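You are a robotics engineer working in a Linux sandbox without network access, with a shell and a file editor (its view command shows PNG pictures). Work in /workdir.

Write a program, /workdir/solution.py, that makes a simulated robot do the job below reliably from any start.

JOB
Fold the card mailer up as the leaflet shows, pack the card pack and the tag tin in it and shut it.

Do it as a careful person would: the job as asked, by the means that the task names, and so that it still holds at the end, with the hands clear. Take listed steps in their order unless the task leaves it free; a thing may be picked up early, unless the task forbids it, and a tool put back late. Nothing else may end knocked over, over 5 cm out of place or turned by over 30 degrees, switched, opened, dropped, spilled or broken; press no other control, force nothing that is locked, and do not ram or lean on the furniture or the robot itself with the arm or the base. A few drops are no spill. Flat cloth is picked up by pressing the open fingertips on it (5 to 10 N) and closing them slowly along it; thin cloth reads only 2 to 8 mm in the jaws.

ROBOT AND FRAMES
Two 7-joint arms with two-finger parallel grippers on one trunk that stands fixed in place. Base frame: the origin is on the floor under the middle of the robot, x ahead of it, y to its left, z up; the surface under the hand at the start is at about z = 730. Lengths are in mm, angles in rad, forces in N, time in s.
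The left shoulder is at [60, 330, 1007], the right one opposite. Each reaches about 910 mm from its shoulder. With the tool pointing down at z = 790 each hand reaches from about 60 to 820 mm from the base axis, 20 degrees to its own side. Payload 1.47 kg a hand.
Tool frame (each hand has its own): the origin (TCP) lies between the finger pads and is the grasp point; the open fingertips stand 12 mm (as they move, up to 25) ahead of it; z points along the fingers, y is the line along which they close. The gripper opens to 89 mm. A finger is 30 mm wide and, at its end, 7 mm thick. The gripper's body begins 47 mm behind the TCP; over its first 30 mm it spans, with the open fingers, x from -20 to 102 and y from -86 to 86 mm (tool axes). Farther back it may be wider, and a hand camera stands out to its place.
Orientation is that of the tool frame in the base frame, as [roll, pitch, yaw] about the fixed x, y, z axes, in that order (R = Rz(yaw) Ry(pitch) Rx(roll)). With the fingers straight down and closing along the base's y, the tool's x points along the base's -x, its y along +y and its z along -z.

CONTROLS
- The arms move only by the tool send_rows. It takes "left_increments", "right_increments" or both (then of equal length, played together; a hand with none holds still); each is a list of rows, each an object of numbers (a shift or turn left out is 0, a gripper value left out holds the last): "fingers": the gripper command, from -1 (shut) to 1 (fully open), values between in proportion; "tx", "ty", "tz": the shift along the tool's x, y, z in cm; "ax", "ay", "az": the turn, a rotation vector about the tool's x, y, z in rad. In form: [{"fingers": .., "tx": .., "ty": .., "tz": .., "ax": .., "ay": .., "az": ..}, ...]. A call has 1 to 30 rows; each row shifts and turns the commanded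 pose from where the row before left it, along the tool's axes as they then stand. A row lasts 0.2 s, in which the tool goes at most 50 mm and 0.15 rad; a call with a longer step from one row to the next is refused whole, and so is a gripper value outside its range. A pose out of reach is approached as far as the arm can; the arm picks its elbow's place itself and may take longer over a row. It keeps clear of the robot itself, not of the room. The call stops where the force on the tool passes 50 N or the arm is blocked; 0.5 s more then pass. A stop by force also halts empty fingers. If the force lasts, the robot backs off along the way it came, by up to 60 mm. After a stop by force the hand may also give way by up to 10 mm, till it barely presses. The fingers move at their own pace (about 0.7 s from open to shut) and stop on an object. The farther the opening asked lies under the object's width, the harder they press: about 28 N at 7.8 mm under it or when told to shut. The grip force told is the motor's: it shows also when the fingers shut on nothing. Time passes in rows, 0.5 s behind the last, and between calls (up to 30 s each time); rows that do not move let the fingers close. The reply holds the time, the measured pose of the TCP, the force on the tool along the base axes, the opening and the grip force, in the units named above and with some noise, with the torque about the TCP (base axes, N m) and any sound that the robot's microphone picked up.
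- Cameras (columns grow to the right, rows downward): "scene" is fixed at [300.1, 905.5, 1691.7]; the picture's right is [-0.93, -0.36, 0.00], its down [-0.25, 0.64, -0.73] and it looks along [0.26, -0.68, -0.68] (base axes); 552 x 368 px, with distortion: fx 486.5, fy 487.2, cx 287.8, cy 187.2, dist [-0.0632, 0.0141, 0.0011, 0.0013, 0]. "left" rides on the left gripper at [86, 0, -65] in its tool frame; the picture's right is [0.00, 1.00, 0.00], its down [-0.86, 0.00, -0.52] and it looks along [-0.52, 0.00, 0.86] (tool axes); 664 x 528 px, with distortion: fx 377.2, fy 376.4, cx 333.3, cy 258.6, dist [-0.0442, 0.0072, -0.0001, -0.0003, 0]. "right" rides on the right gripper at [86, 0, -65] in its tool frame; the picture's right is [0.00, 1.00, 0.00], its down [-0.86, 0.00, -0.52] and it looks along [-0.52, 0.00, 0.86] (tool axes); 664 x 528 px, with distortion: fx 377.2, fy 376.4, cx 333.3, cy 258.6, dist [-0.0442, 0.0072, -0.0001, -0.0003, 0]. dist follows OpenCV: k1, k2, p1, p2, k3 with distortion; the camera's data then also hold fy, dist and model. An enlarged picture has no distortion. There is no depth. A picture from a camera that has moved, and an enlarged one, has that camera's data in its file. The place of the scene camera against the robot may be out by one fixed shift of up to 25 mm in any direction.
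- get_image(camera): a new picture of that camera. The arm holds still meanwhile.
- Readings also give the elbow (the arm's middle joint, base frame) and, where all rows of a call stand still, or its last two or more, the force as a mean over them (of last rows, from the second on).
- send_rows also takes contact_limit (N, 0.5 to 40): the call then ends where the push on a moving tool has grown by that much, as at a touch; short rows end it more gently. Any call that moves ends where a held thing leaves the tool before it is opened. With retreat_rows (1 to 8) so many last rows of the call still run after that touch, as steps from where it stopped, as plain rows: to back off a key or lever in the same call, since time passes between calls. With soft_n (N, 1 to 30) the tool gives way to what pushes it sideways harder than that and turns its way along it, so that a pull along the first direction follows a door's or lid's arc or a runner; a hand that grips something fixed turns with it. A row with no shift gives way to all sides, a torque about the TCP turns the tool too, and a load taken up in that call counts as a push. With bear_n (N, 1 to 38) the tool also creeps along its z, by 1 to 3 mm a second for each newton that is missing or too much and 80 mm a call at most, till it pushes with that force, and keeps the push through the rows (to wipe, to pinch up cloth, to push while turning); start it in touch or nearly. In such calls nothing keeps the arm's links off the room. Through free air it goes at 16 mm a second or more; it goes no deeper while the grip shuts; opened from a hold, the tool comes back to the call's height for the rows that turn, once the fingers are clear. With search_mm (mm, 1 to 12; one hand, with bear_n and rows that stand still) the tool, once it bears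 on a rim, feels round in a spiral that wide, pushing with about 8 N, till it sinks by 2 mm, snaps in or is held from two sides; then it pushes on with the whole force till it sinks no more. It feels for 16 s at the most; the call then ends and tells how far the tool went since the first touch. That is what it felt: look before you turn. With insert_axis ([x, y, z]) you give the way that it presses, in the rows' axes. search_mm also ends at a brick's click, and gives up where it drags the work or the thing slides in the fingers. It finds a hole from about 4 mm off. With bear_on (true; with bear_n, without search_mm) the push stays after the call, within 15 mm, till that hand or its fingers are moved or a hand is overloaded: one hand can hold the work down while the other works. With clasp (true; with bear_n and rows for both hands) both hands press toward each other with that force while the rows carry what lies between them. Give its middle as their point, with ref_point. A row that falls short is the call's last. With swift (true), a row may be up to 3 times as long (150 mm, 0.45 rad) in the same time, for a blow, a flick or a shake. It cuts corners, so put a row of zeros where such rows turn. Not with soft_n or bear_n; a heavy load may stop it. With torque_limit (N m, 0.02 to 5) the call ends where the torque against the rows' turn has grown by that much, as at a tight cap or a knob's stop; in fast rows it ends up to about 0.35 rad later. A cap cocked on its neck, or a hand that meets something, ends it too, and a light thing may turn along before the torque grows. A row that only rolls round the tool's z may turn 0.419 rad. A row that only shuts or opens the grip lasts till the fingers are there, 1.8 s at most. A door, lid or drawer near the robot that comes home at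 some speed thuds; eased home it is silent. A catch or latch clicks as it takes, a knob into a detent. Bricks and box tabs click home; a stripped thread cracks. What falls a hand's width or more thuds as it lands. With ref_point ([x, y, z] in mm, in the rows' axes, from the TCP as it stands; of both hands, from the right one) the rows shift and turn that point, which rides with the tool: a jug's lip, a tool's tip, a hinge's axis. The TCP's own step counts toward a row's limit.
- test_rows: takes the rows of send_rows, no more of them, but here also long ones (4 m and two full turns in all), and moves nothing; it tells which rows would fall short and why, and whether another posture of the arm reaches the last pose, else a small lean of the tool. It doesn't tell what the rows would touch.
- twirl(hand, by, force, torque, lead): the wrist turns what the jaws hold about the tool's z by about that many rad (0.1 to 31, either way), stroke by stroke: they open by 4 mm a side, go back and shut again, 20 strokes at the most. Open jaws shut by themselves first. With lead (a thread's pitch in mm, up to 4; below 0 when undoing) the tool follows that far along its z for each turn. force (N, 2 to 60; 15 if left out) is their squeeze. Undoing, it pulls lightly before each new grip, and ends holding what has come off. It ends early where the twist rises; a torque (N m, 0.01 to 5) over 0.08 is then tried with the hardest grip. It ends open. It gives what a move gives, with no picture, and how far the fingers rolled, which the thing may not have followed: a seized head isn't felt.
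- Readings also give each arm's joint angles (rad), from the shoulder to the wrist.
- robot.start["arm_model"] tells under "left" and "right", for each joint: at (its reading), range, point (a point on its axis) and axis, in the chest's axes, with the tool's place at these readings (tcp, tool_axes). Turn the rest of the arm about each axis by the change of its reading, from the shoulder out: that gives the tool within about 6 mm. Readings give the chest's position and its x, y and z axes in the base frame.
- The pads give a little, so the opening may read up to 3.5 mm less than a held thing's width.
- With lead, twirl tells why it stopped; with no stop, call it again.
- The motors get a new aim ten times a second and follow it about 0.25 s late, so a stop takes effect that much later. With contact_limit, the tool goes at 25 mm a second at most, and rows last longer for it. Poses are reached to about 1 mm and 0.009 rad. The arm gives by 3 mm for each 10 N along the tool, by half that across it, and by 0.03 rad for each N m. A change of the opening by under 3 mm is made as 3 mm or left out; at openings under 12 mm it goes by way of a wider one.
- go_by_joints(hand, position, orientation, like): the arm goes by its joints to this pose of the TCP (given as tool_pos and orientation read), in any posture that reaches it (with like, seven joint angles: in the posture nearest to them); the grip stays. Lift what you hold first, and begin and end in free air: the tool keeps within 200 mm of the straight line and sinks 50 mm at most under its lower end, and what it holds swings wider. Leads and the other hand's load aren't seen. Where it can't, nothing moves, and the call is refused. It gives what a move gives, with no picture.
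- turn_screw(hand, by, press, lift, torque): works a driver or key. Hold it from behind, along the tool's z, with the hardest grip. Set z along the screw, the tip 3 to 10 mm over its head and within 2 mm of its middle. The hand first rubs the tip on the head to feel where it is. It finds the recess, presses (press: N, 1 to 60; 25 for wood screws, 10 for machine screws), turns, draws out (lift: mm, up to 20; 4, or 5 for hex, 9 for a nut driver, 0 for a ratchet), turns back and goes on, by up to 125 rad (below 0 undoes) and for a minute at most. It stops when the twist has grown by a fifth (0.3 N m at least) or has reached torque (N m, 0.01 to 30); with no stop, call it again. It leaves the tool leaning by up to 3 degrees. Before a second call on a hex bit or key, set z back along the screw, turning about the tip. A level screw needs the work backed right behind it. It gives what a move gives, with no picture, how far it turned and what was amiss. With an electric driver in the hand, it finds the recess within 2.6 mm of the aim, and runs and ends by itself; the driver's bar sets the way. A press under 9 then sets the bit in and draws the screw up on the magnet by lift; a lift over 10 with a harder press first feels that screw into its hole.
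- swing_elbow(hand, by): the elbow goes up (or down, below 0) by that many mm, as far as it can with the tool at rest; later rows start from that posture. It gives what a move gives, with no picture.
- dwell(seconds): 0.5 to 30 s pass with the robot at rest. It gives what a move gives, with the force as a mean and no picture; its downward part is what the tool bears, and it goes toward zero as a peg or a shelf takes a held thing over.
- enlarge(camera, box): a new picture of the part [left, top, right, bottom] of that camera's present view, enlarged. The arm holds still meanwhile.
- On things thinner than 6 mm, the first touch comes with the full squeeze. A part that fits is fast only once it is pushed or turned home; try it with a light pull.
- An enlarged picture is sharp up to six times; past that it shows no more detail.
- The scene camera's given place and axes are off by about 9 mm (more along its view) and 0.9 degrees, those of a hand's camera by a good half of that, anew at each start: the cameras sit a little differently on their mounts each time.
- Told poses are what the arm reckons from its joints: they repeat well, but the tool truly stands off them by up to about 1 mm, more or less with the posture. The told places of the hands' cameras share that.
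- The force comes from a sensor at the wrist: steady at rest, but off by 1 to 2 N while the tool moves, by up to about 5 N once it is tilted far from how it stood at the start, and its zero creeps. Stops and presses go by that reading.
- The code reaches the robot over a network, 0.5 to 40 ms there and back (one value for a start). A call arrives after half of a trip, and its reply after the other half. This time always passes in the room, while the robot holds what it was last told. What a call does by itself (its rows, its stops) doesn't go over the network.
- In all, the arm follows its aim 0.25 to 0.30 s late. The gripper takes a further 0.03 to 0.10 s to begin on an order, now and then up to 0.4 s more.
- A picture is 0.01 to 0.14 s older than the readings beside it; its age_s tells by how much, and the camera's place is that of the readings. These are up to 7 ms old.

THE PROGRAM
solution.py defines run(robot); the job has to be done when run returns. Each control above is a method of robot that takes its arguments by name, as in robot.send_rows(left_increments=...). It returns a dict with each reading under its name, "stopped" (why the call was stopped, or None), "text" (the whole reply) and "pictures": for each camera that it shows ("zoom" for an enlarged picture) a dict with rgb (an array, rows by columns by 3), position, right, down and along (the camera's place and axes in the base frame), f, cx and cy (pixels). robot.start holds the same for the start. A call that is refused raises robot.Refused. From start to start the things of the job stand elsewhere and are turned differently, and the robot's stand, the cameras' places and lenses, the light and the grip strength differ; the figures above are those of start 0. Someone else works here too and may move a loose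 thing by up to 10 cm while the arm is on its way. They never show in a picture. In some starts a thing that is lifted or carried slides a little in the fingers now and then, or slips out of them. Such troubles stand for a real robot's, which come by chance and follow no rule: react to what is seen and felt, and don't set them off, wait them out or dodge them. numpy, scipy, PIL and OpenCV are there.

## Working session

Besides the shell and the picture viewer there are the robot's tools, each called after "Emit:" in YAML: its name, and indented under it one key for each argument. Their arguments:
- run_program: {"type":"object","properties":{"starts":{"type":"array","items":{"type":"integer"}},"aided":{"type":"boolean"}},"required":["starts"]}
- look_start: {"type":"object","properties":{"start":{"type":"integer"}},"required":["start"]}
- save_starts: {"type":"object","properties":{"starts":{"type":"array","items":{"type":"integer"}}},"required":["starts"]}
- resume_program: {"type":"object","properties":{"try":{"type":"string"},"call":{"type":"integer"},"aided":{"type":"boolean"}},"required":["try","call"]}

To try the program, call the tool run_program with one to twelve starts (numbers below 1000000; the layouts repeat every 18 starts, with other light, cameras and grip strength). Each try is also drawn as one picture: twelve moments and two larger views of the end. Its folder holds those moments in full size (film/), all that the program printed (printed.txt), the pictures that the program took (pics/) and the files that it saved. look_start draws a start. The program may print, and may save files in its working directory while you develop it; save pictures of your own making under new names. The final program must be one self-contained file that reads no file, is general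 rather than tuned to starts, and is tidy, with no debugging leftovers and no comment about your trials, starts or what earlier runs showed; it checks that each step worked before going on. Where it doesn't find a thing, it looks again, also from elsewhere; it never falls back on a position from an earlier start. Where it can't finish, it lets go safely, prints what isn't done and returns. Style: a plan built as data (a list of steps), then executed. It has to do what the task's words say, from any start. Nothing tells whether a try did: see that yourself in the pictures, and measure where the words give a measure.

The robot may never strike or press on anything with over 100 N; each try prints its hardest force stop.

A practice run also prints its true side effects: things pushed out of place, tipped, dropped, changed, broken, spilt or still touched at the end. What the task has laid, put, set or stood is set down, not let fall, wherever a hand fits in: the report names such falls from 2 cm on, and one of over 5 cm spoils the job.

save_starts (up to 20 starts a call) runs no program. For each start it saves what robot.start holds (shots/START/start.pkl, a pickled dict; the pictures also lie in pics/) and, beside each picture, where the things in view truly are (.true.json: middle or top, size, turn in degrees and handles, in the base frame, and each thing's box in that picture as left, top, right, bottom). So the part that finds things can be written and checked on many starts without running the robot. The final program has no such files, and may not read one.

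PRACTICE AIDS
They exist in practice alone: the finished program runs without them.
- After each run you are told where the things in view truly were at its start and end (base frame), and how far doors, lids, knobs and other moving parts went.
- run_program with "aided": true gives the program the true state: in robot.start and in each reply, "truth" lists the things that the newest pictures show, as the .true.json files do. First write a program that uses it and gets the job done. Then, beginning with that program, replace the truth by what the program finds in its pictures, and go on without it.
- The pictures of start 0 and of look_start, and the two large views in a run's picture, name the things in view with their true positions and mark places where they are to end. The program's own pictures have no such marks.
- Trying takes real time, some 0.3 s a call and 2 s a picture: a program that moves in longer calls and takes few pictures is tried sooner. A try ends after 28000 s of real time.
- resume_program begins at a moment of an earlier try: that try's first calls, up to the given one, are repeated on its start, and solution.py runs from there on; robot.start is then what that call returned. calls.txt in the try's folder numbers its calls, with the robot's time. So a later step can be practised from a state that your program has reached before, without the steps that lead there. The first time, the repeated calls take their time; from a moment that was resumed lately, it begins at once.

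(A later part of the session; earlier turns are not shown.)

```bash
cd /workdir; cat dev/steps1.py dev/steps2.py
```

```text
HALF_X, HALF_Y, WALL = 103.2, 61.5, 63.0


def panel(out, deg):
    """Direction and inner normal of a panel that lay along out and is folded up by deg."""
    return out * cos(deg) + Z * sin(deg), Z * cos(deg) - out * sin(deg)


class Job:
    def __init__(self, robot):
        self.arms = Arms(robot); self.front_x=35; self.done=False
        self.mounts = {h: np.zeros(6) for h in HANDS}

    def by(self, pose, x=0.0, y=0.0, z=0.0):
        return shifted(pose, self.box.axes @ vec(x, y, z))

    def fingertip(self, x, y, lean=0.0):
        """The left hand's shut fingers on the flat card, leaning toward the robot by lean."""
        return self.box.push_pose((x, y, CARD), Y * sin(lean) - Z * cos(lean), X, -Z)

    def on_wing(self, deg):
        """The right hand's lower pad under the tip of the right wing, the lid raised by deg."""
        along, normal = panel(Y, deg)
        dip, pitch = np.interp(deg, (10, 70), (38, 8)), np.interp(deg, (15, 80), (0, 25))
        fingers = (-X * cos(pitch) - along * sin(pitch)) * cos(dip) - normal * sin(dip)
        opening = np.interp(deg, (10, 50), (OPEN, 26))
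        point = vec(146, HALF_Y, 0) + 137 * along
        return self.box.pad_pose(point, fingers, X * sin(pitch) - along * cos(pitch), opening, -normal, 26)

    def lift_back(self):
        arms, by = self.arms, self.by
        tip, hold, under = self.fingertip(-30, -114), self.fingertip(0, -40, 35), self.on_wing(10)
        arms.jump("left", by(tip, z=60))
        arms.jump("right", by(under, x=45, z=70))
        arms.move({"left": [by(tip, z=8)], "right": [by(under, x=45)]})
        arms.go("left", by(tip, z=-7), step=4); self.note('seesaw')
        arms.go("right", under, step=20); self.note('under')
        arms.go("left", by(tip, z=4), step=4)
        arms.go("left", by(tip, z=25), by(hold, z=25)); self.note('released')
        arms.press("left", hold, 32); self.note('held')
        arms.go("right", *[self.on_wing(a) for a in sweep(10, 132, 8)]); self.note('A1')
        arms.go("right", *[self.on_wing(a) for a in sweep(132, 60, 8)], by(self.on_wing(60), x=70)); self.note('A1 rel')

    def on_front(self, deg):
        """The right hand's outer pad behind the front wall, which is raised by deg."""
        along, normal = panel(-Y, deg)
        tilt = np.interp(deg, (0, 20, 50, 75, 110, 160), (27, 42, 44, 40, 22, 15))
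        fingers = Y * sin(tilt) - Z * cos(tilt)
        face = vec(self.front_x, -HALF_Y, CARD / 2) - normal * CARD / 2
        tip = face + WALL * along + 17 * fingers if deg + tilt < 90 else face + np.interp(deg, (70, 130), (50, 61)) * along
        return self.box.pad_pose(tip, fingers, -X, np.interp(deg, (0, 25), (60, 26)), -Y - Z), tip

    def lift_front(self):
        arms, by = self.arms, self.by
        hold, start = self.fingertip(-10, 16, -6), self.on_front(0)[0]
        arms.move({"left": [by(arms.aim["left"], z=25), by(hold, z=15)], "right": [arms.aim["right"], by(arms.aim["right"], 0, -80, 40)]})
        arms.press("left", hold, 32); self.note('held')
        arms.jump("right", by(start, 50, -25, 60)); self.note('jump')
        arms.go("right", by(start, 0, -20, 35), by(start, 0, -8, 0)); self.note('beside')
        arms.go("right", *[self.on_front(a)[0] for a in sweep(0, 75, 5)]); self.note('B1')
        arms.go("right", *[self.on_front(a)[0] for a in sweep(75, 50, 10)])
        along = panel(-Y, 48)[0]
        pinch = lambda box, opening: box.pose(vec(self.front_x, -HALF_Y, CARD / 2) + 40 * along, -along, -X, opening)
        arms.go("right", pinch(self.box, 14), pinch(self.box, 0), pinch(self.box, 0)); self.note('pinched')
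        arms.go("left", by(arms.aim["left"], z=20), by(arms.aim["left"], -120, -20, 120))
        self.box = Frame(max(420, self.edge + 76), self.box.origin[1], -90)
        arms.go("right", pinch(self.box, 0), step=20); self.note('slid')
        arms.go("right", pinch(self.box, 30), backed(pinch(self.box, 30), 50)); self.note('B1 rel')

    def hold_side(self, hand):
        """Pins the blank by the flat inner wall on this hand's side."""
        s = SIDE[hand]
        hold = self.box.pose((s * 203, 0, CARD), -s * X * sin(40) - Z * cos(40), -s * X, 86, (-12, 0, -0.7))
        self.arms.jump(hand, self.by(hold, z=90))
        self.arms.press(hand, hold, 37)

    def press_over(self, t, point):
        """Presses the front or back wall (t), held at point, down until its crease has set upright."""
        arms, start = self.arms, self.arms.aim["right"]
        touch = start[1].T @ (self.box.world(point) - start[0])
        for _ in range(16):
            position, axes, _ = arms.measured("right")
            _, y, z = self.box.local(position + axes @ touch)
            left = z - CARD - (HALF_Y - t * y) * np.tan(np.radians(180 - 160))
            _, sideways, down = arms.force("right") @ self.box.axes
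            self.note(f'over {HALF_Y - t * y:.0f} {z:.0f} {left:.1f}')
            if left < 0.7 or down > 42:
                break
            give = np.clip(0.8 * (t * sideways - 0.3 * down) - 2.5, -3, 3)
            arms.go("right", self.by(arms.aim["right"], y=t * give, z=-min(7, left + 1.5)), step=4)
        arms.go("right", start, step=12)
        return left < 2

    def on_back(self, deg):
        """The right hand's shut fingers behind the back wall, which is raised by deg; and the point touched."""
        along, normal = panel(Y, deg)
        off = np.interp(deg, (55, 90, 130), (17, 36, 50))
        pitch = np.interp(deg, (55, 90, 120), (30, 48, 70))
        fingers = (-X * cos(pitch) - along * sin(pitch)) * cos(off) + normal * sin(off)
        point = vec(np.interp(deg, (55, 120), (84, 76)), HALF_Y, CARD / 2) + np.interp(deg, (55, 110), (56, 67)) * along - normal * CARD / 2
        return self.box.push_pose(point, fingers, along * cos(pitch) - X * sin(pitch), normal), point

    def crease_back(self):
        arms, by = self.arms, self.by
        start, last = self.on_back(46)[0], self.on_back(75)[0]
        arms.jump("right", by(start, 125, -40, 70)); self.note('jump')
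        arms.go("right", by(start, 95, 5, 10), *[self.on_back(a)[0] for a in sweep(46, 134, 8)])
        self.press_over(1, self.on_back(134)[1])
        arms.go("right", *[self.on_back(a)[0] for a in sweep(134, 75, 8)], by(last, 100, 10, 30)); self.note('A2 rel')

    def crease_front(self):
        arms, by = self.arms, self.by
        start, last = self.on_front(28)[0], self.on_front(72)[0]
        arms.go("right", by(arms.aim["right"], 20, -150, 30))
        arms.jump("right", by(start, 40, -30, 80)); self.note('jump')
        arms.go("right", by(start, 0, -24, 20), by(start, 0, -14, 0), *[self.on_front(a)[0] for a in sweep(28, 134, 8)])
        self.press_over(-1, self.on_front(134)[1])
        arms.go("right", *[self.on_front(a)[0] for a in sweep(134, 72, 8)], by(last, 0, -20, 60)); self.note('B2 rel')

    def seat_ears(self, hand):
        """Presses both ears of one side down, which draws the front and back walls upright."""
        arms, s = self.arms, SIDE[hand]
        pose = self.box.pose((s * 103, 0, 52), -s * X * sin(10) - Z * cos(10), s * X, 36)
        arms.jump(hand, self.by(pose, s * 15, -15, 70))
        arms.go(hand, self.by(pose, z=35))
        arms.go(hand, pose, step=10); self.note('seated')
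        arms.go(hand, self.by(pose, z=20), self.by(pose, s * 15, -15, 70), step=15); self.note('seat rel')

    def on_ear(self, s, t, deg, further=0.0):
        """Shut fingers behind an ear (side s, of the front or back wall t) that is folded in by deg."""
        along = s * X * cos(deg) - t * Y * sin(deg)
        normal = -s * X * sin(deg) - t * Y * cos(deg)
        marks = (-55, 0, 45, 90, 130, 170)
        if t > 0:
            lean = np.interp(deg, marks, (48, 45, 34, 20, 28, 37))
            way = np.interp(deg, marks, (0, 10, 45, 75, 90, 90))
            camera = s * X * sin(way) + Y * cos(way)
        else:
            lean = np.interp(deg, marks, (12, 12, 12, 10, 10, 11))
            way = 90 - np.clip(deg, 0, 180)
            camera = Y * cos(np.clip(deg, 0, 90)) - s * X * sin(np.clip(deg, 0, 90))
        fingers = -(s * X * cos(way) - Y * sin(way)) * sin(lean) - Z * cos(lean)
        point = vec(100 * s, HALF_Y * t, np.interp(deg, (45, 90), (13, 26 if t > 0 else 15))) + np.interp(deg, (90, 170), (44, 38)) * along + normal * (further - CARD / 2)
        return self.box.push_pose(point, fingers, camera, normal, centred=True)

    def fold_ears(self, hand):
        arms, by, s = self.arms, self.by, SIDE[hand]
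        for t in (1, -1):
            start = self.on_ear(s, t, -55)
            if t > 0:
                arms.go(hand, by(arms.aim[hand], s * 170, 0, 40))
                arms.jump(hand, by(start, s * 110, -60, 80)); self.note('jump')
                arms.go(hand, by(start, s * 70, 20, 40), by(start, s * 5, 15, 0)); self.note('behind')
            else:
                arms.go(hand, by(arms.aim[hand], s * 30, -40, 10))
                arms.jump(hand, by(start, s * 15, -15, 85))
                arms.go(hand, by(start, 0, -8, 0)); self.note('behind')
            arms.go(hand, *[self.on_ear(s, t, a) for a in sweep(-55, 172, 14)], self.on_ear(s, t, 172, 5)); self.note('ear')
            last = self.on_ear(s, t, 70)
            arms.go(hand, *[self.on_ear(s, t, a) for a in sweep(172, 70, 17)], by(last, s * 35, -t * 5, 75)); self.note('ear rel')

    def front_pinch(self, hand, opening):
        s = SIDE[hand]
        return self.box.pose((s * 48, -HALF_Y, 36), -s * X * sin(32) - Z * cos(32), -s * X, opening)

    def on_side(self, s, deg):
        """Shut fingers under a side wall that is raised, still unrolled, by deg."""
        along, normal = panel(s * X, deg)
        fingers, camera = self.roller(s, np.interp(deg, (40, 90), (48, 34)), np.interp(deg, (15, 70), (0, 25)))
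        face = vec(s * HALF_X, -12, CARD / 2) - normal * CARD / 2
        inward = -s * X * cos(48) + Z * sin(48)
        back = np.sign(tool_axes(fingers, camera)[:, 1] @ inward)
        by_edge = self.box.pose(face + 130 * along, fingers, camera, 0, (0, back * 12.5, -24))
        by_tip = self.box.pose(face + 110 * along, fingers, camera, 0, (0, back * 9, -3))
        k = np.interp(deg, (35, 60), (0, 1))
        return (by_edge[0] * (1 - k) + by_tip[0] * k,) + by_tip[1:]

    @staticmethod
    def roller(s, out, ahead):
        down = -s * X * sin(out) - Z * cos(out)
        return down * cos(ahead) + Y * sin(ahead), Y * cos(ahead) - down * sin(ahead)

    def on_inner(self, s, deg):
        """One finger on an inner wall rolled over by deg, the other ready outside the outer wall."""
        along, normal = Z * cos(deg) - s * X * sin(deg), -s * X * cos(deg) - Z * sin(deg)
        top = min(deg, 90)
        hinge = vec(s * HALF_X, -12, CARD / 2 + WALL) + 6.4 * (Z * cos(top) - s * X * sin(top))
        fingers, camera = self.roller(s, np.interp(deg, (0, 50, 85), (34, 16, 0)), 25)
        axes = tool_axes(fingers, camera)
        point = hinge + 42 * along - normal * CARD / 2
        opening = np.interp(deg, (20, 70), (0, 52)) if deg < 90 else HALF_X + 1 - s * point[0]
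        inward = np.sign(axes[:, 1] @ (-s * X))
        thick = np.interp(deg, (0, 60, 90), (9, 6, 0.5))
        low = np.interp(deg, (0, 60, 135, 170), (0, -12, -12, 0))
        return self.box.pose(point, fingers, camera, opening, (low, inward * (opening / 2 + thick), -1))

    def fold_side(self, hand):
        arms, by, s = self.arms, self.by, SIDE[hand]
        other = HANDS[hand == "left"]
        over, under = self.front_pinch(other, 36), self.on_side(s, 14)
        arms.go(other, by(arms.aim[other], z=40))
        arms.jump(other, backed(by(over, z=30), 50))
        arms.go(hand, by(arms.aim[hand], s * 70, 0, 30))
        arms.jump(hand, by(under, s * 45, 0, 70)); self.note('jumps')
        arms.move({other: [backed(over, 45), over], hand: [by(under, s * 45, 0, 30), by(under, s * 45)]})
        arms.grip(other, 0); self.note('pinched')
        held = arms.aim[other]
        pivot = self.box.world((-s * (HALF_X if self.done else 234), 0, 0))
        tilt = turn(self.box.axes @ Y, -s * (9 if self.done else 6.5))
        arms.go(other, (pivot + tilt @ (held[0] - pivot), tilt @ held[1], 0), step=10, angle=0.04); self.note('tilted')
        arms.go(hand, under, step=20); self.note('under')
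        arms.go(other, held, by(held, z=-3), step=10, angle=0.04); self.note('down')
        arms.go(hand, *[self.on_side(s, a) for a in sweep(14, 90, 8)]); self.note('up')
        arms.go(hand, *[self.on_inner(s, a) for a in sweep(0, 90, 10)]); self.note('half')
        arms.go(hand, *[self.on_inner(s, a) for a in sweep(90, 160, 10)]); self.note('160')
        arms.go(hand, *[self.on_inner(s, a) for a in sweep(160, 180, 4)]); self.note('180')
        arms.grip(hand, 0); self.note('squeezed')
        arms.grip(hand, 30)
        arms.go(hand, backed(arms.aim[hand], 80)); self.note('out')
        arms.go(other, held)
        arms.grip(other, 30)
        arms.go(other, backed(arms.aim[other], 60)); self.note('free')
        self.done = True
```

```bash
cd /workdir; cat dev/eyes.py dev/steps0.py
```

```text
def mailer_panels():
    """The blank: name -> (parent, point on its crease, way out from it, cut edge as a chain of corners)."""
    panels = {"base": (None, (0, 0), (0, 1), [(-103.2, -61.5), (103.2, -61.5), (103.2, 61.5), (-103.2, 61.5)]),
              "front": ("base", (0, -61.5), (0, -1), [(-100, -61.5), (-100, -124.5), (100, -124.5), (100, -61.5)]),
              "back": ("base", (0, 61.5), (0, 1), [(100, 61.5), (100, 124.6), (-100, 124.6), (-100, 61.5)]),
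              "lid": ("back", (0, 124.6), (0, 1), [(92.5, 124.6), (92.5, 244.5), (-92.5, 244.5), (-92.5, 124.6)]),
              "tuck": ("lid", (0, 244.5), (0, 1), [(87.5, 244.5), (87.5, 283), (83, 295), (70, 301),
                                                   (-70, 301), (-83, 295), (-87.5, 283), (-87.5, 244.5)])}
    ear = [(100, 64.5), (157, 66), (157, 106.5), (132.5, 120.8), (100, 123)]
    wing = [(92.5, 126), (106, 130), (122, 143.5), (135.5, 160), (146, 178), (146, 219), (92.5, 237)]
    for side, s in SIDE.items():
        def mirrored(corners, t=1):
            return [(s * x, t * y) for x, y in corners][::s * t]
        for name, parent, crease, corners in (
                ("front ear", "front", 100, mirrored(ear, -1)), ("back ear", "back", 100, mirrored(ear)),
                ("wing", "lid", 92.5, mirrored(wing)),
                ("outer", "base", 103.2, mirrored([(103.2, -63), (166.2, -63), (166.2, 63), (103.2, 63)])),
                ("top", side + " outer", 166.2, mirrored([(166.2, -60), (172.6, -60), (172.6, 60), (166.2, 60)])),
                ("inner", side + " top", 172.6, mirrored([(172.6, -59), (234.7, -56), (234.7, 56), (172.6, 59)]))):
            panels[f"{side} {name}"] = (parent, (s * crease, 0), (s, 0), corners)
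    return panels


PANELS = mailer_panels()
NAMES = list(PANELS)


def cut_edges(spacing=7.0):
    """Points along the blank's free edges: panel number, place and outward direction."""
    outlines = [np.float32(PANELS[n][3]) for n in NAMES]
    found = []
    for k, corners in enumerate(outlines):
        for a, b in zip(corners, np.roll(corners, -1, axis=0)):
            length = np.linalg.norm(b - a)
            out = vec(b[1] - a[1], a[0] - b[0]) / length
            count = int(length / spacing)
            for t in (np.arange(count) + 0.5) / max(count, 1):
                p = a + t * (b - a)
                joined = any(cv2.pointPolygonTest(o, tuple(map(float, p + 0.6 * out)), False) > 0 for o in outlines)
                notch, tab = p[1] < -120 and abs(p[0]) < 14, abs(p[0]) > 234 and 20 < abs(p[1]) < 45
                if not (joined or notch or tab):
                    found.append((k, (*p, 0), (*out, 0)))
    return [np.array(column) for column in zip(*found)]


EDGE_PANEL, EDGE_POINT, EDGE_OUT = cut_edges()


def fold(box, folds):
    """Rotation and shift of every panel in the base frame, for fold angles by panel name."""
    placed = {None: (box.axes, box.origin + Z * CARD / 2)}
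    for name, (parent, crease, out, _) in PANELS.items():
        (rot, shift), crease = placed[parent], vec(*crease, 0)
        c, s = cos(folds.get(name, 0.0)), sin(folds.get(name, 0.0))
        out = vec(*out, 0)
        bend = np.eye(3) + np.outer(out * (c - 1) + Z * s, out) + np.outer(Z * (c - 1) - out * s, Z)
        placed[name] = (rot @ bend, shift + rot @ (crease - bend @ crease))
    return np.array([placed[n][0] for n in NAMES]), np.array([placed[n][1] for n in NAMES])


def card_along(eye, points, rots, shifts):
    """Where the rays from eye through points first meet card, as a share of the way to each point."""
    first = np.full(len(points), np.inf)
    for name, rot, shift in zip(NAMES, rots, shifts):
        start, rays = (eye - shift) @ rot, (points - eye) @ rot
        share = -start[2] / np.where(np.abs(rays[:, 2]) < 1e-9, 1e-9, rays[:, 2])
        hit = start[:2] + share[:, None] * rays[:, :2]
        corners = np.array(PANELS[name][3], float)
        sides, to = np.roll(corners, -1, axis=0) - corners, hit[:, None] - corners
        inside = (sides[:, 0] * to[..., 1] - sides[:, 1] * to[..., 0] > 0).all(axis=1)
        first = np.where(inside & (share > 0), np.minimum(first, share), first)
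    return first


class View:
    """A picture from a hand's camera. A mount error is a shift (mm) and a turn (degrees) in the camera's axes."""

    def __init__(self, hand, picture, mount=np.zeros(6)):
        self.hand, self.picture, self.rgb = hand, picture, picture["rgb"].astype(np.float32)
        self.told = np.column_stack([picture["right"], picture["down"], picture["along"]])
        self.remount(mount)
        grey = self.rgb[..., 1:].mean(axis=2)
        dark = (grey < 0.3 * np.percentile(grey, 85)).astype(np.uint8)
        hidden = cv2.dilate(cv2.morphologyEx(dark, cv2.MORPH_OPEN, np.ones((9, 9))), np.ones((9, 9)))
        self.shade = np.where(hidden, np.nan, np.log(cv2.GaussianBlur(grey, (0, 0), 0.7) + 8))

    def remount(self, mount):
        self.eye = self.picture["position"] + self.told @ mount[:3]
        self.axes = self.told @ Rotation.from_rotvec(np.radians(mount[3:])).as_matrix()

    def project(self, points):
        seen, c = (points - self.eye) @ self.axes, self.picture
        x, y = np.moveaxis(np.clip(seen[..., :2] / np.maximum(seen[..., 2:], 1.0), -1.5, 1.5), -1, 0)
        k1, k2, p1, p2, k3 = c.get("dist", (0,) * 5)
        r = x * x + y * y
        grow = 1 + r * (k1 + r * (k2 + r * k3))
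        return np.stack([c["cx"] + c["f"] * (x * grow + 2 * p1 * x * y + p2 * (r + 2 * x * x)),
                         c["cy"] + c.get("fy", c["f"]) * (y * grow + p1 * (r + 2 * y * y) + 2 * p2 * x * y)], axis=-1)

    def sample(self, pixels, image=None):
        """Values of the picture at these pixels; NaN outside it and on the fingers."""
        image = self.shade if image is None else image
        flat = pixels.reshape(len(pixels), -1, 2).astype(np.float32)
        values = cv2.remap(image, flat, None, cv2.INTER_LINEAR, borderValue=(np.nan,) * 3)
        return values.reshape(pixels.shape[:-1] + image.shape[2:])

    def plan(self, xs, ys, z, image=None):
        """The picture as seen on a level plane: rows along xs, columns along ys."""
        return self.sample(self.project(np.stack(np.broadcast_arrays(xs[:, None], ys, z), axis=-1)), image)


class Outline:
    """The edges of the mailer that a view should show, and where it does show them."""

    def __init__(self, view, box, folds, table_edge):
        rots, shifts = fold(box, folds)
        rot = rots[EDGE_PANEL]
        point = np.einsum("nij,nj->ni", rot, EDGE_POINT) + shifts[EDGE_PANEL]
        out, face, ray = np.einsum("nij,nj->ni", rot, EDGE_OUT), rot[:, :, 2], point - view.eye
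        away = np.cross(np.cross(face, out), ray)
        away *= (np.sign((away * out).sum(axis=1)) / np.linalg.norm(away, axis=1))[:, None]
        rim = np.sign((away * face).sum(axis=1))[:, None] * CARD / 2
        point = point + rim * face
        beyond = point + 3 * away
        ground = view.eye + (beyond - view.eye) * ((TABLE_Z - view.eye[2]) / (beyond[:, 2] - view.eye[2]))[:, None]
        keep = (np.isinf(card_along(view.eye, beyond, rots, shifts)) & (ground[:, 0] > table_edge + 4)
                & (card_along(view.eye, point - 3 * away, rots, shifts) > 0.97))
        self.view, self.panel, self.local = view, EDGE_PANEL[keep], (EDGE_POINT + rim * Z)[keep]
        self.point, self.away = point[keep], away[keep]

    def contrast(self, boxes, box, gap):
        """How much lighter the picture is outside the outline than inside, with the mailer at each of boxes."""
        pair = box.local(np.stack([self.point + gap * self.away, self.point - gap * self.away]))[:, ::2]
        turns, origins = np.array([b.axes for b in boxes]), np.array([b.origin for b in boxes])
        shade = self.view.sample(self.view.project(pair[None] @ turns.transpose(0, 2, 1)[:, None] + origins[:, None, None]))
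        return np.nansum(np.clip(shade[:, 0] - shade[:, 1], -0.15, 0.15), axis=1)

    def match(self, reach):
        """Looks across each edge point, up to reach mm either way, for the step from card to table."""
        view = self.view
        middle = view.project(self.point)
        across = view.project(self.point + self.away) - middle
        scale = np.linalg.norm(across, axis=1)
        across /= scale[:, None]
        limit = np.clip(reach * scale, 2, 30)
        steps = np.arange(-32, 32.1, 0.5)
        line = middle[:, None] + steps[:, None] * across[:, None]
        profile = np.mean([view.sample(line + k * across[:, None, ::-1] * (1, -1)) for k in (-2, -1, 0, 1, 2)], axis=0)
        rise = np.nan_to_num(profile[:, 4:] - profile[:, :-4])
        steps = steps[2:-2]
        best = np.argmax(np.minimum(rise, 0.15 + 0.05 * rise) * np.clip(1 - 0.4 * (steps / limit[:, None]) ** 2, 0, 1)
                         * (np.abs(steps) <= limit[:, None]), axis=1)
        near = np.clip(best[:, None] + np.arange(-3, 4), 0, len(steps) - 1)
        weight = np.maximum(np.take_along_axis(rise, near, axis=1), 1e-3) ** 3
        self.shown = np.isfinite(profile[:, 58:71]).all(axis=1)
        self.found = self.shown & (weight.max(axis=1) > 0.05 ** 3)
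        self.target = middle + across * ((weight * steps[near]).sum(axis=1) / weight.sum(axis=1))[:, None]
        self.across, self.scale = across, scale

    def misses(self, rots, shifts):
        """By how many mm the model's edges lie off those in the picture."""
        points = np.einsum("nij,nj->ni", rots[self.panel], self.local) + shifts[self.panel]
        return ((self.view.project(points) - self.target) * self.across).sum(axis=1) / self.scale


def best_place(views, box, folds, table_edge, reach, spin, step):
    """Tries places and turns round box; returns the one whose outline stands out best."""
    outlines = [o for o in (Outline(v, box, folds, table_edge) for v in views) if len(o.point)]
    shifts = sweep(-reach, reach, step)
    best = (-np.inf, box)
    for yaw in box.yaw + sweep(-spin, spin, step / 2.5):
        axes = turn(Z, yaw)
        boxes = [SimpleNamespace(origin=box.origin + (dx, dy, 0), axes=axes) for dx in shifts for dy in shifts]
        score = sum((o.contrast(boxes, box, 0.8 * step) for o in outlines), np.zeros(len(boxes)))
        if score.max() > best[0]:
            best = (score.max(), Frame(*boxes[score.argmax()].origin[:2], wrap(yaw)))
    return best[1]


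def fit_mailer(views, box, folds, table_edge, mounts, calibrate=False, reaches=(8, 5, 3, 2)):
    """Fits the mailer's place, and with calibrate the cameras' mounts, to the views.

    Returns the place and, for each view, the share of the expected outline that it shows."""
    hands = sorted({v.hand for v in views}) if calibrate else []
    guess = np.concatenate([[*box.origin[:2], box.yaw]] + [mounts[h] for h in hands])
    spread = np.tile((5, 5, 5, 0.6, 0.6, 0.6), len(hands))

    def place(values):
        mounts.update(zip(hands, values[3:].reshape(-1, 6)))
        for view in views:
            view.remount(mounts[view.hand])
        return Frame(*values[:3])

    def misses(values):
        panels = fold(place(values), folds)
        return np.concatenate([o.misses(*panels)[o.found] for o in outlines] + [values[3:] / spread, (values[:3] - guess[:3]) / 30])

    for reach in reaches:
        outlines = [o for o in (Outline(v, place(guess), folds, table_edge) for v in views) if len(o.point)]
        for outline in outlines:
            outline.match(reach)
        guess = least_squares(misses, guess, loss="cauchy", f_scale=reach / 3).x
    box = place(guess)
    return box, [np.sum(o.found & (np.abs(o.misses(*fold(box, folds))) < 1.5)) / max(o.shown.sum(), 20) for o in outlines]


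def find_table_edge(views):
    """Where the table's front edge lies along x: the step from the dark floor up to the light top."""
    xs, ys = np.arange(170.0, 520, 0.5), np.arange(-300.0, 400, 5)
    shade = np.hstack([v.plan(xs, ys, TABLE_Z) for v in views])
    rise = np.nan_to_num(np.clip(shade[6:] - shade[:-6], 0, 0.8)).sum(axis=1)
    top = rise.argmax()
    near = slice(max(top - 8, 0), top + 9)
    return np.average(xs[3:-3][near], weights=rise[near] ** 2)

    def picture(self, hand):
        return View(hand, self.arms.call("get_image", camera=hand)["pictures"][hand], self.mounts[hand])

    def over_blank(self, hand):
        """A pose from which the hand's camera looks back over the flat blank."""
        x, y = self.box.origin[:2]
        return vec(x + 10, np.clip(y, -40, 80) - SIDE[hand] * 150, 1060), tool_axes(0.25 * X - Z, X), 0.0

    def survey(self):
        """Finds the blank and the table's edge, and learns how the cameras sit on the hands."""
        arms = self.arms
        for hand in sorted(HANDS, key=lambda h: abs(arms.aim[h][0][1])):
            arms.jump(hand, (vec(330, -SIDE[hand] * 170, 1100), tool_axes(-Z, -X), OPEN))
        views = [self.picture(h) for h in HANDS]
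        self.box = best_place(views, Frame(500, 30, 0), {}, -np.inf, 220, 180, 16)
        for hand in HANDS:
            arms.jump(hand, self.over_blank(hand))
        views += [self.picture(h) for h in HANDS]
        self.box = best_place(views, self.box, {}, -np.inf, 24, 10, 6)
        self.box, shares = fit_mailer(views, self.box, {}, find_table_edge(views), self.mounts, True, (22, 14, 8, 5, 3, 2))
        self.edge = find_table_edge(views)
        return min(shares) > 0.6

    def look_flat(self):
        self.arms.move({h: [self.over_blank(h)] for h in HANDS})
        views = [self.picture(h) for h in HANDS]
        self.box = best_place(views, self.box, {}, self.edge, 130, 35, 14)
        self.box = best_place(views, self.box, {}, self.edge, 18, 8, 6)
        self.box, shares = fit_mailer(views, self.box, {}, self.edge, self.mounts)
        return min(shares) > 0.6

    def drag(self, goal):
        """One stroke: both hands bear on the flat blank and slide it toward the goal. They slip by about a third."""
        arms, now = self.arms, self.box
        shift, spin = (goal.origin - now.origin) / 0.7, wrap(goal.yaw - now.yaw) / 0.7
        part = min(1.0, 150 / (np.linalg.norm(shift) + 2.6 * abs(spin)))
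        way = [Frame(*(now.origin + t * shift)[:2], now.yaw + t * spin) for t in np.linspace(0, part, 7)]
        pairs = [((-135, 0), (135, 0)), ((-95, -40), (30, 170)), ((95, -40), (-30, 170)), ((0, -50), (0, 200))]
        pair = max(([vec(*p, CARD) for p in pair] for pair in pairs), key=lambda p: abs(way[3].axes[1] @ unit(p[1] - p[0])))
        spots = dict(zip(HANDS, sorted(pair, key=lambda p: -way[3].world(p)[1])))
        poses = {h: [(f.world(spots[h]) + Z * (tip_ahead(0) - 2), tool_axes(-Z, X), 0.0) for f in way] for h in HANDS}
        arms.move({h: [shifted(poses[h][0], z * Z) for z in (70, 10)] for h in HANDS})
        arms.move({h: poses[h][:1] for h in HANDS}, step=4)
        arms.move({h: poses[h][:1] + poses[h] for h in HANDS}, step=14, bear_n=8)
        arms.move({h: [shifted(arms.aim[h], 40 * Z)] for h in HANDS})
        for hand in HANDS:
            arms.resync(hand)
        done = 0.7 * part
        self.box = Frame(*(now.origin + done * shift)[:2], now.yaw + done * spin)

    def bring_to_edge(self):
        for _ in range(14):
            x, y = self.box.origin[:2]
            goal = Frame(self.edge + 80, np.clip(y, 0, 50), -90)
            if abs(x - goal.origin[0]) < 5 and abs(y - goal.origin[1]) < 20 and abs(wrap(self.box.yaw + 90)) < 2:
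                return True
            self.drag(goal)
            ok = self.look_flat(); self.note(f'drag {ok} {np.round(self.box.origin[:2])} {self.box.yaw:.1f}')
        return False

    def look_pose(self, hand):
        return self.box.pose((SIDE[hand] * 110, -120, 290), -Z, -Y, OPEN)

    def snap(self, tag, hands=HANDS):
        for h in hands:
            self.arms.jump(h, self.look_pose(h)); self.arms.grip(h, OPEN)
        for h in hands:
            self.pic(tag + h, h)
```

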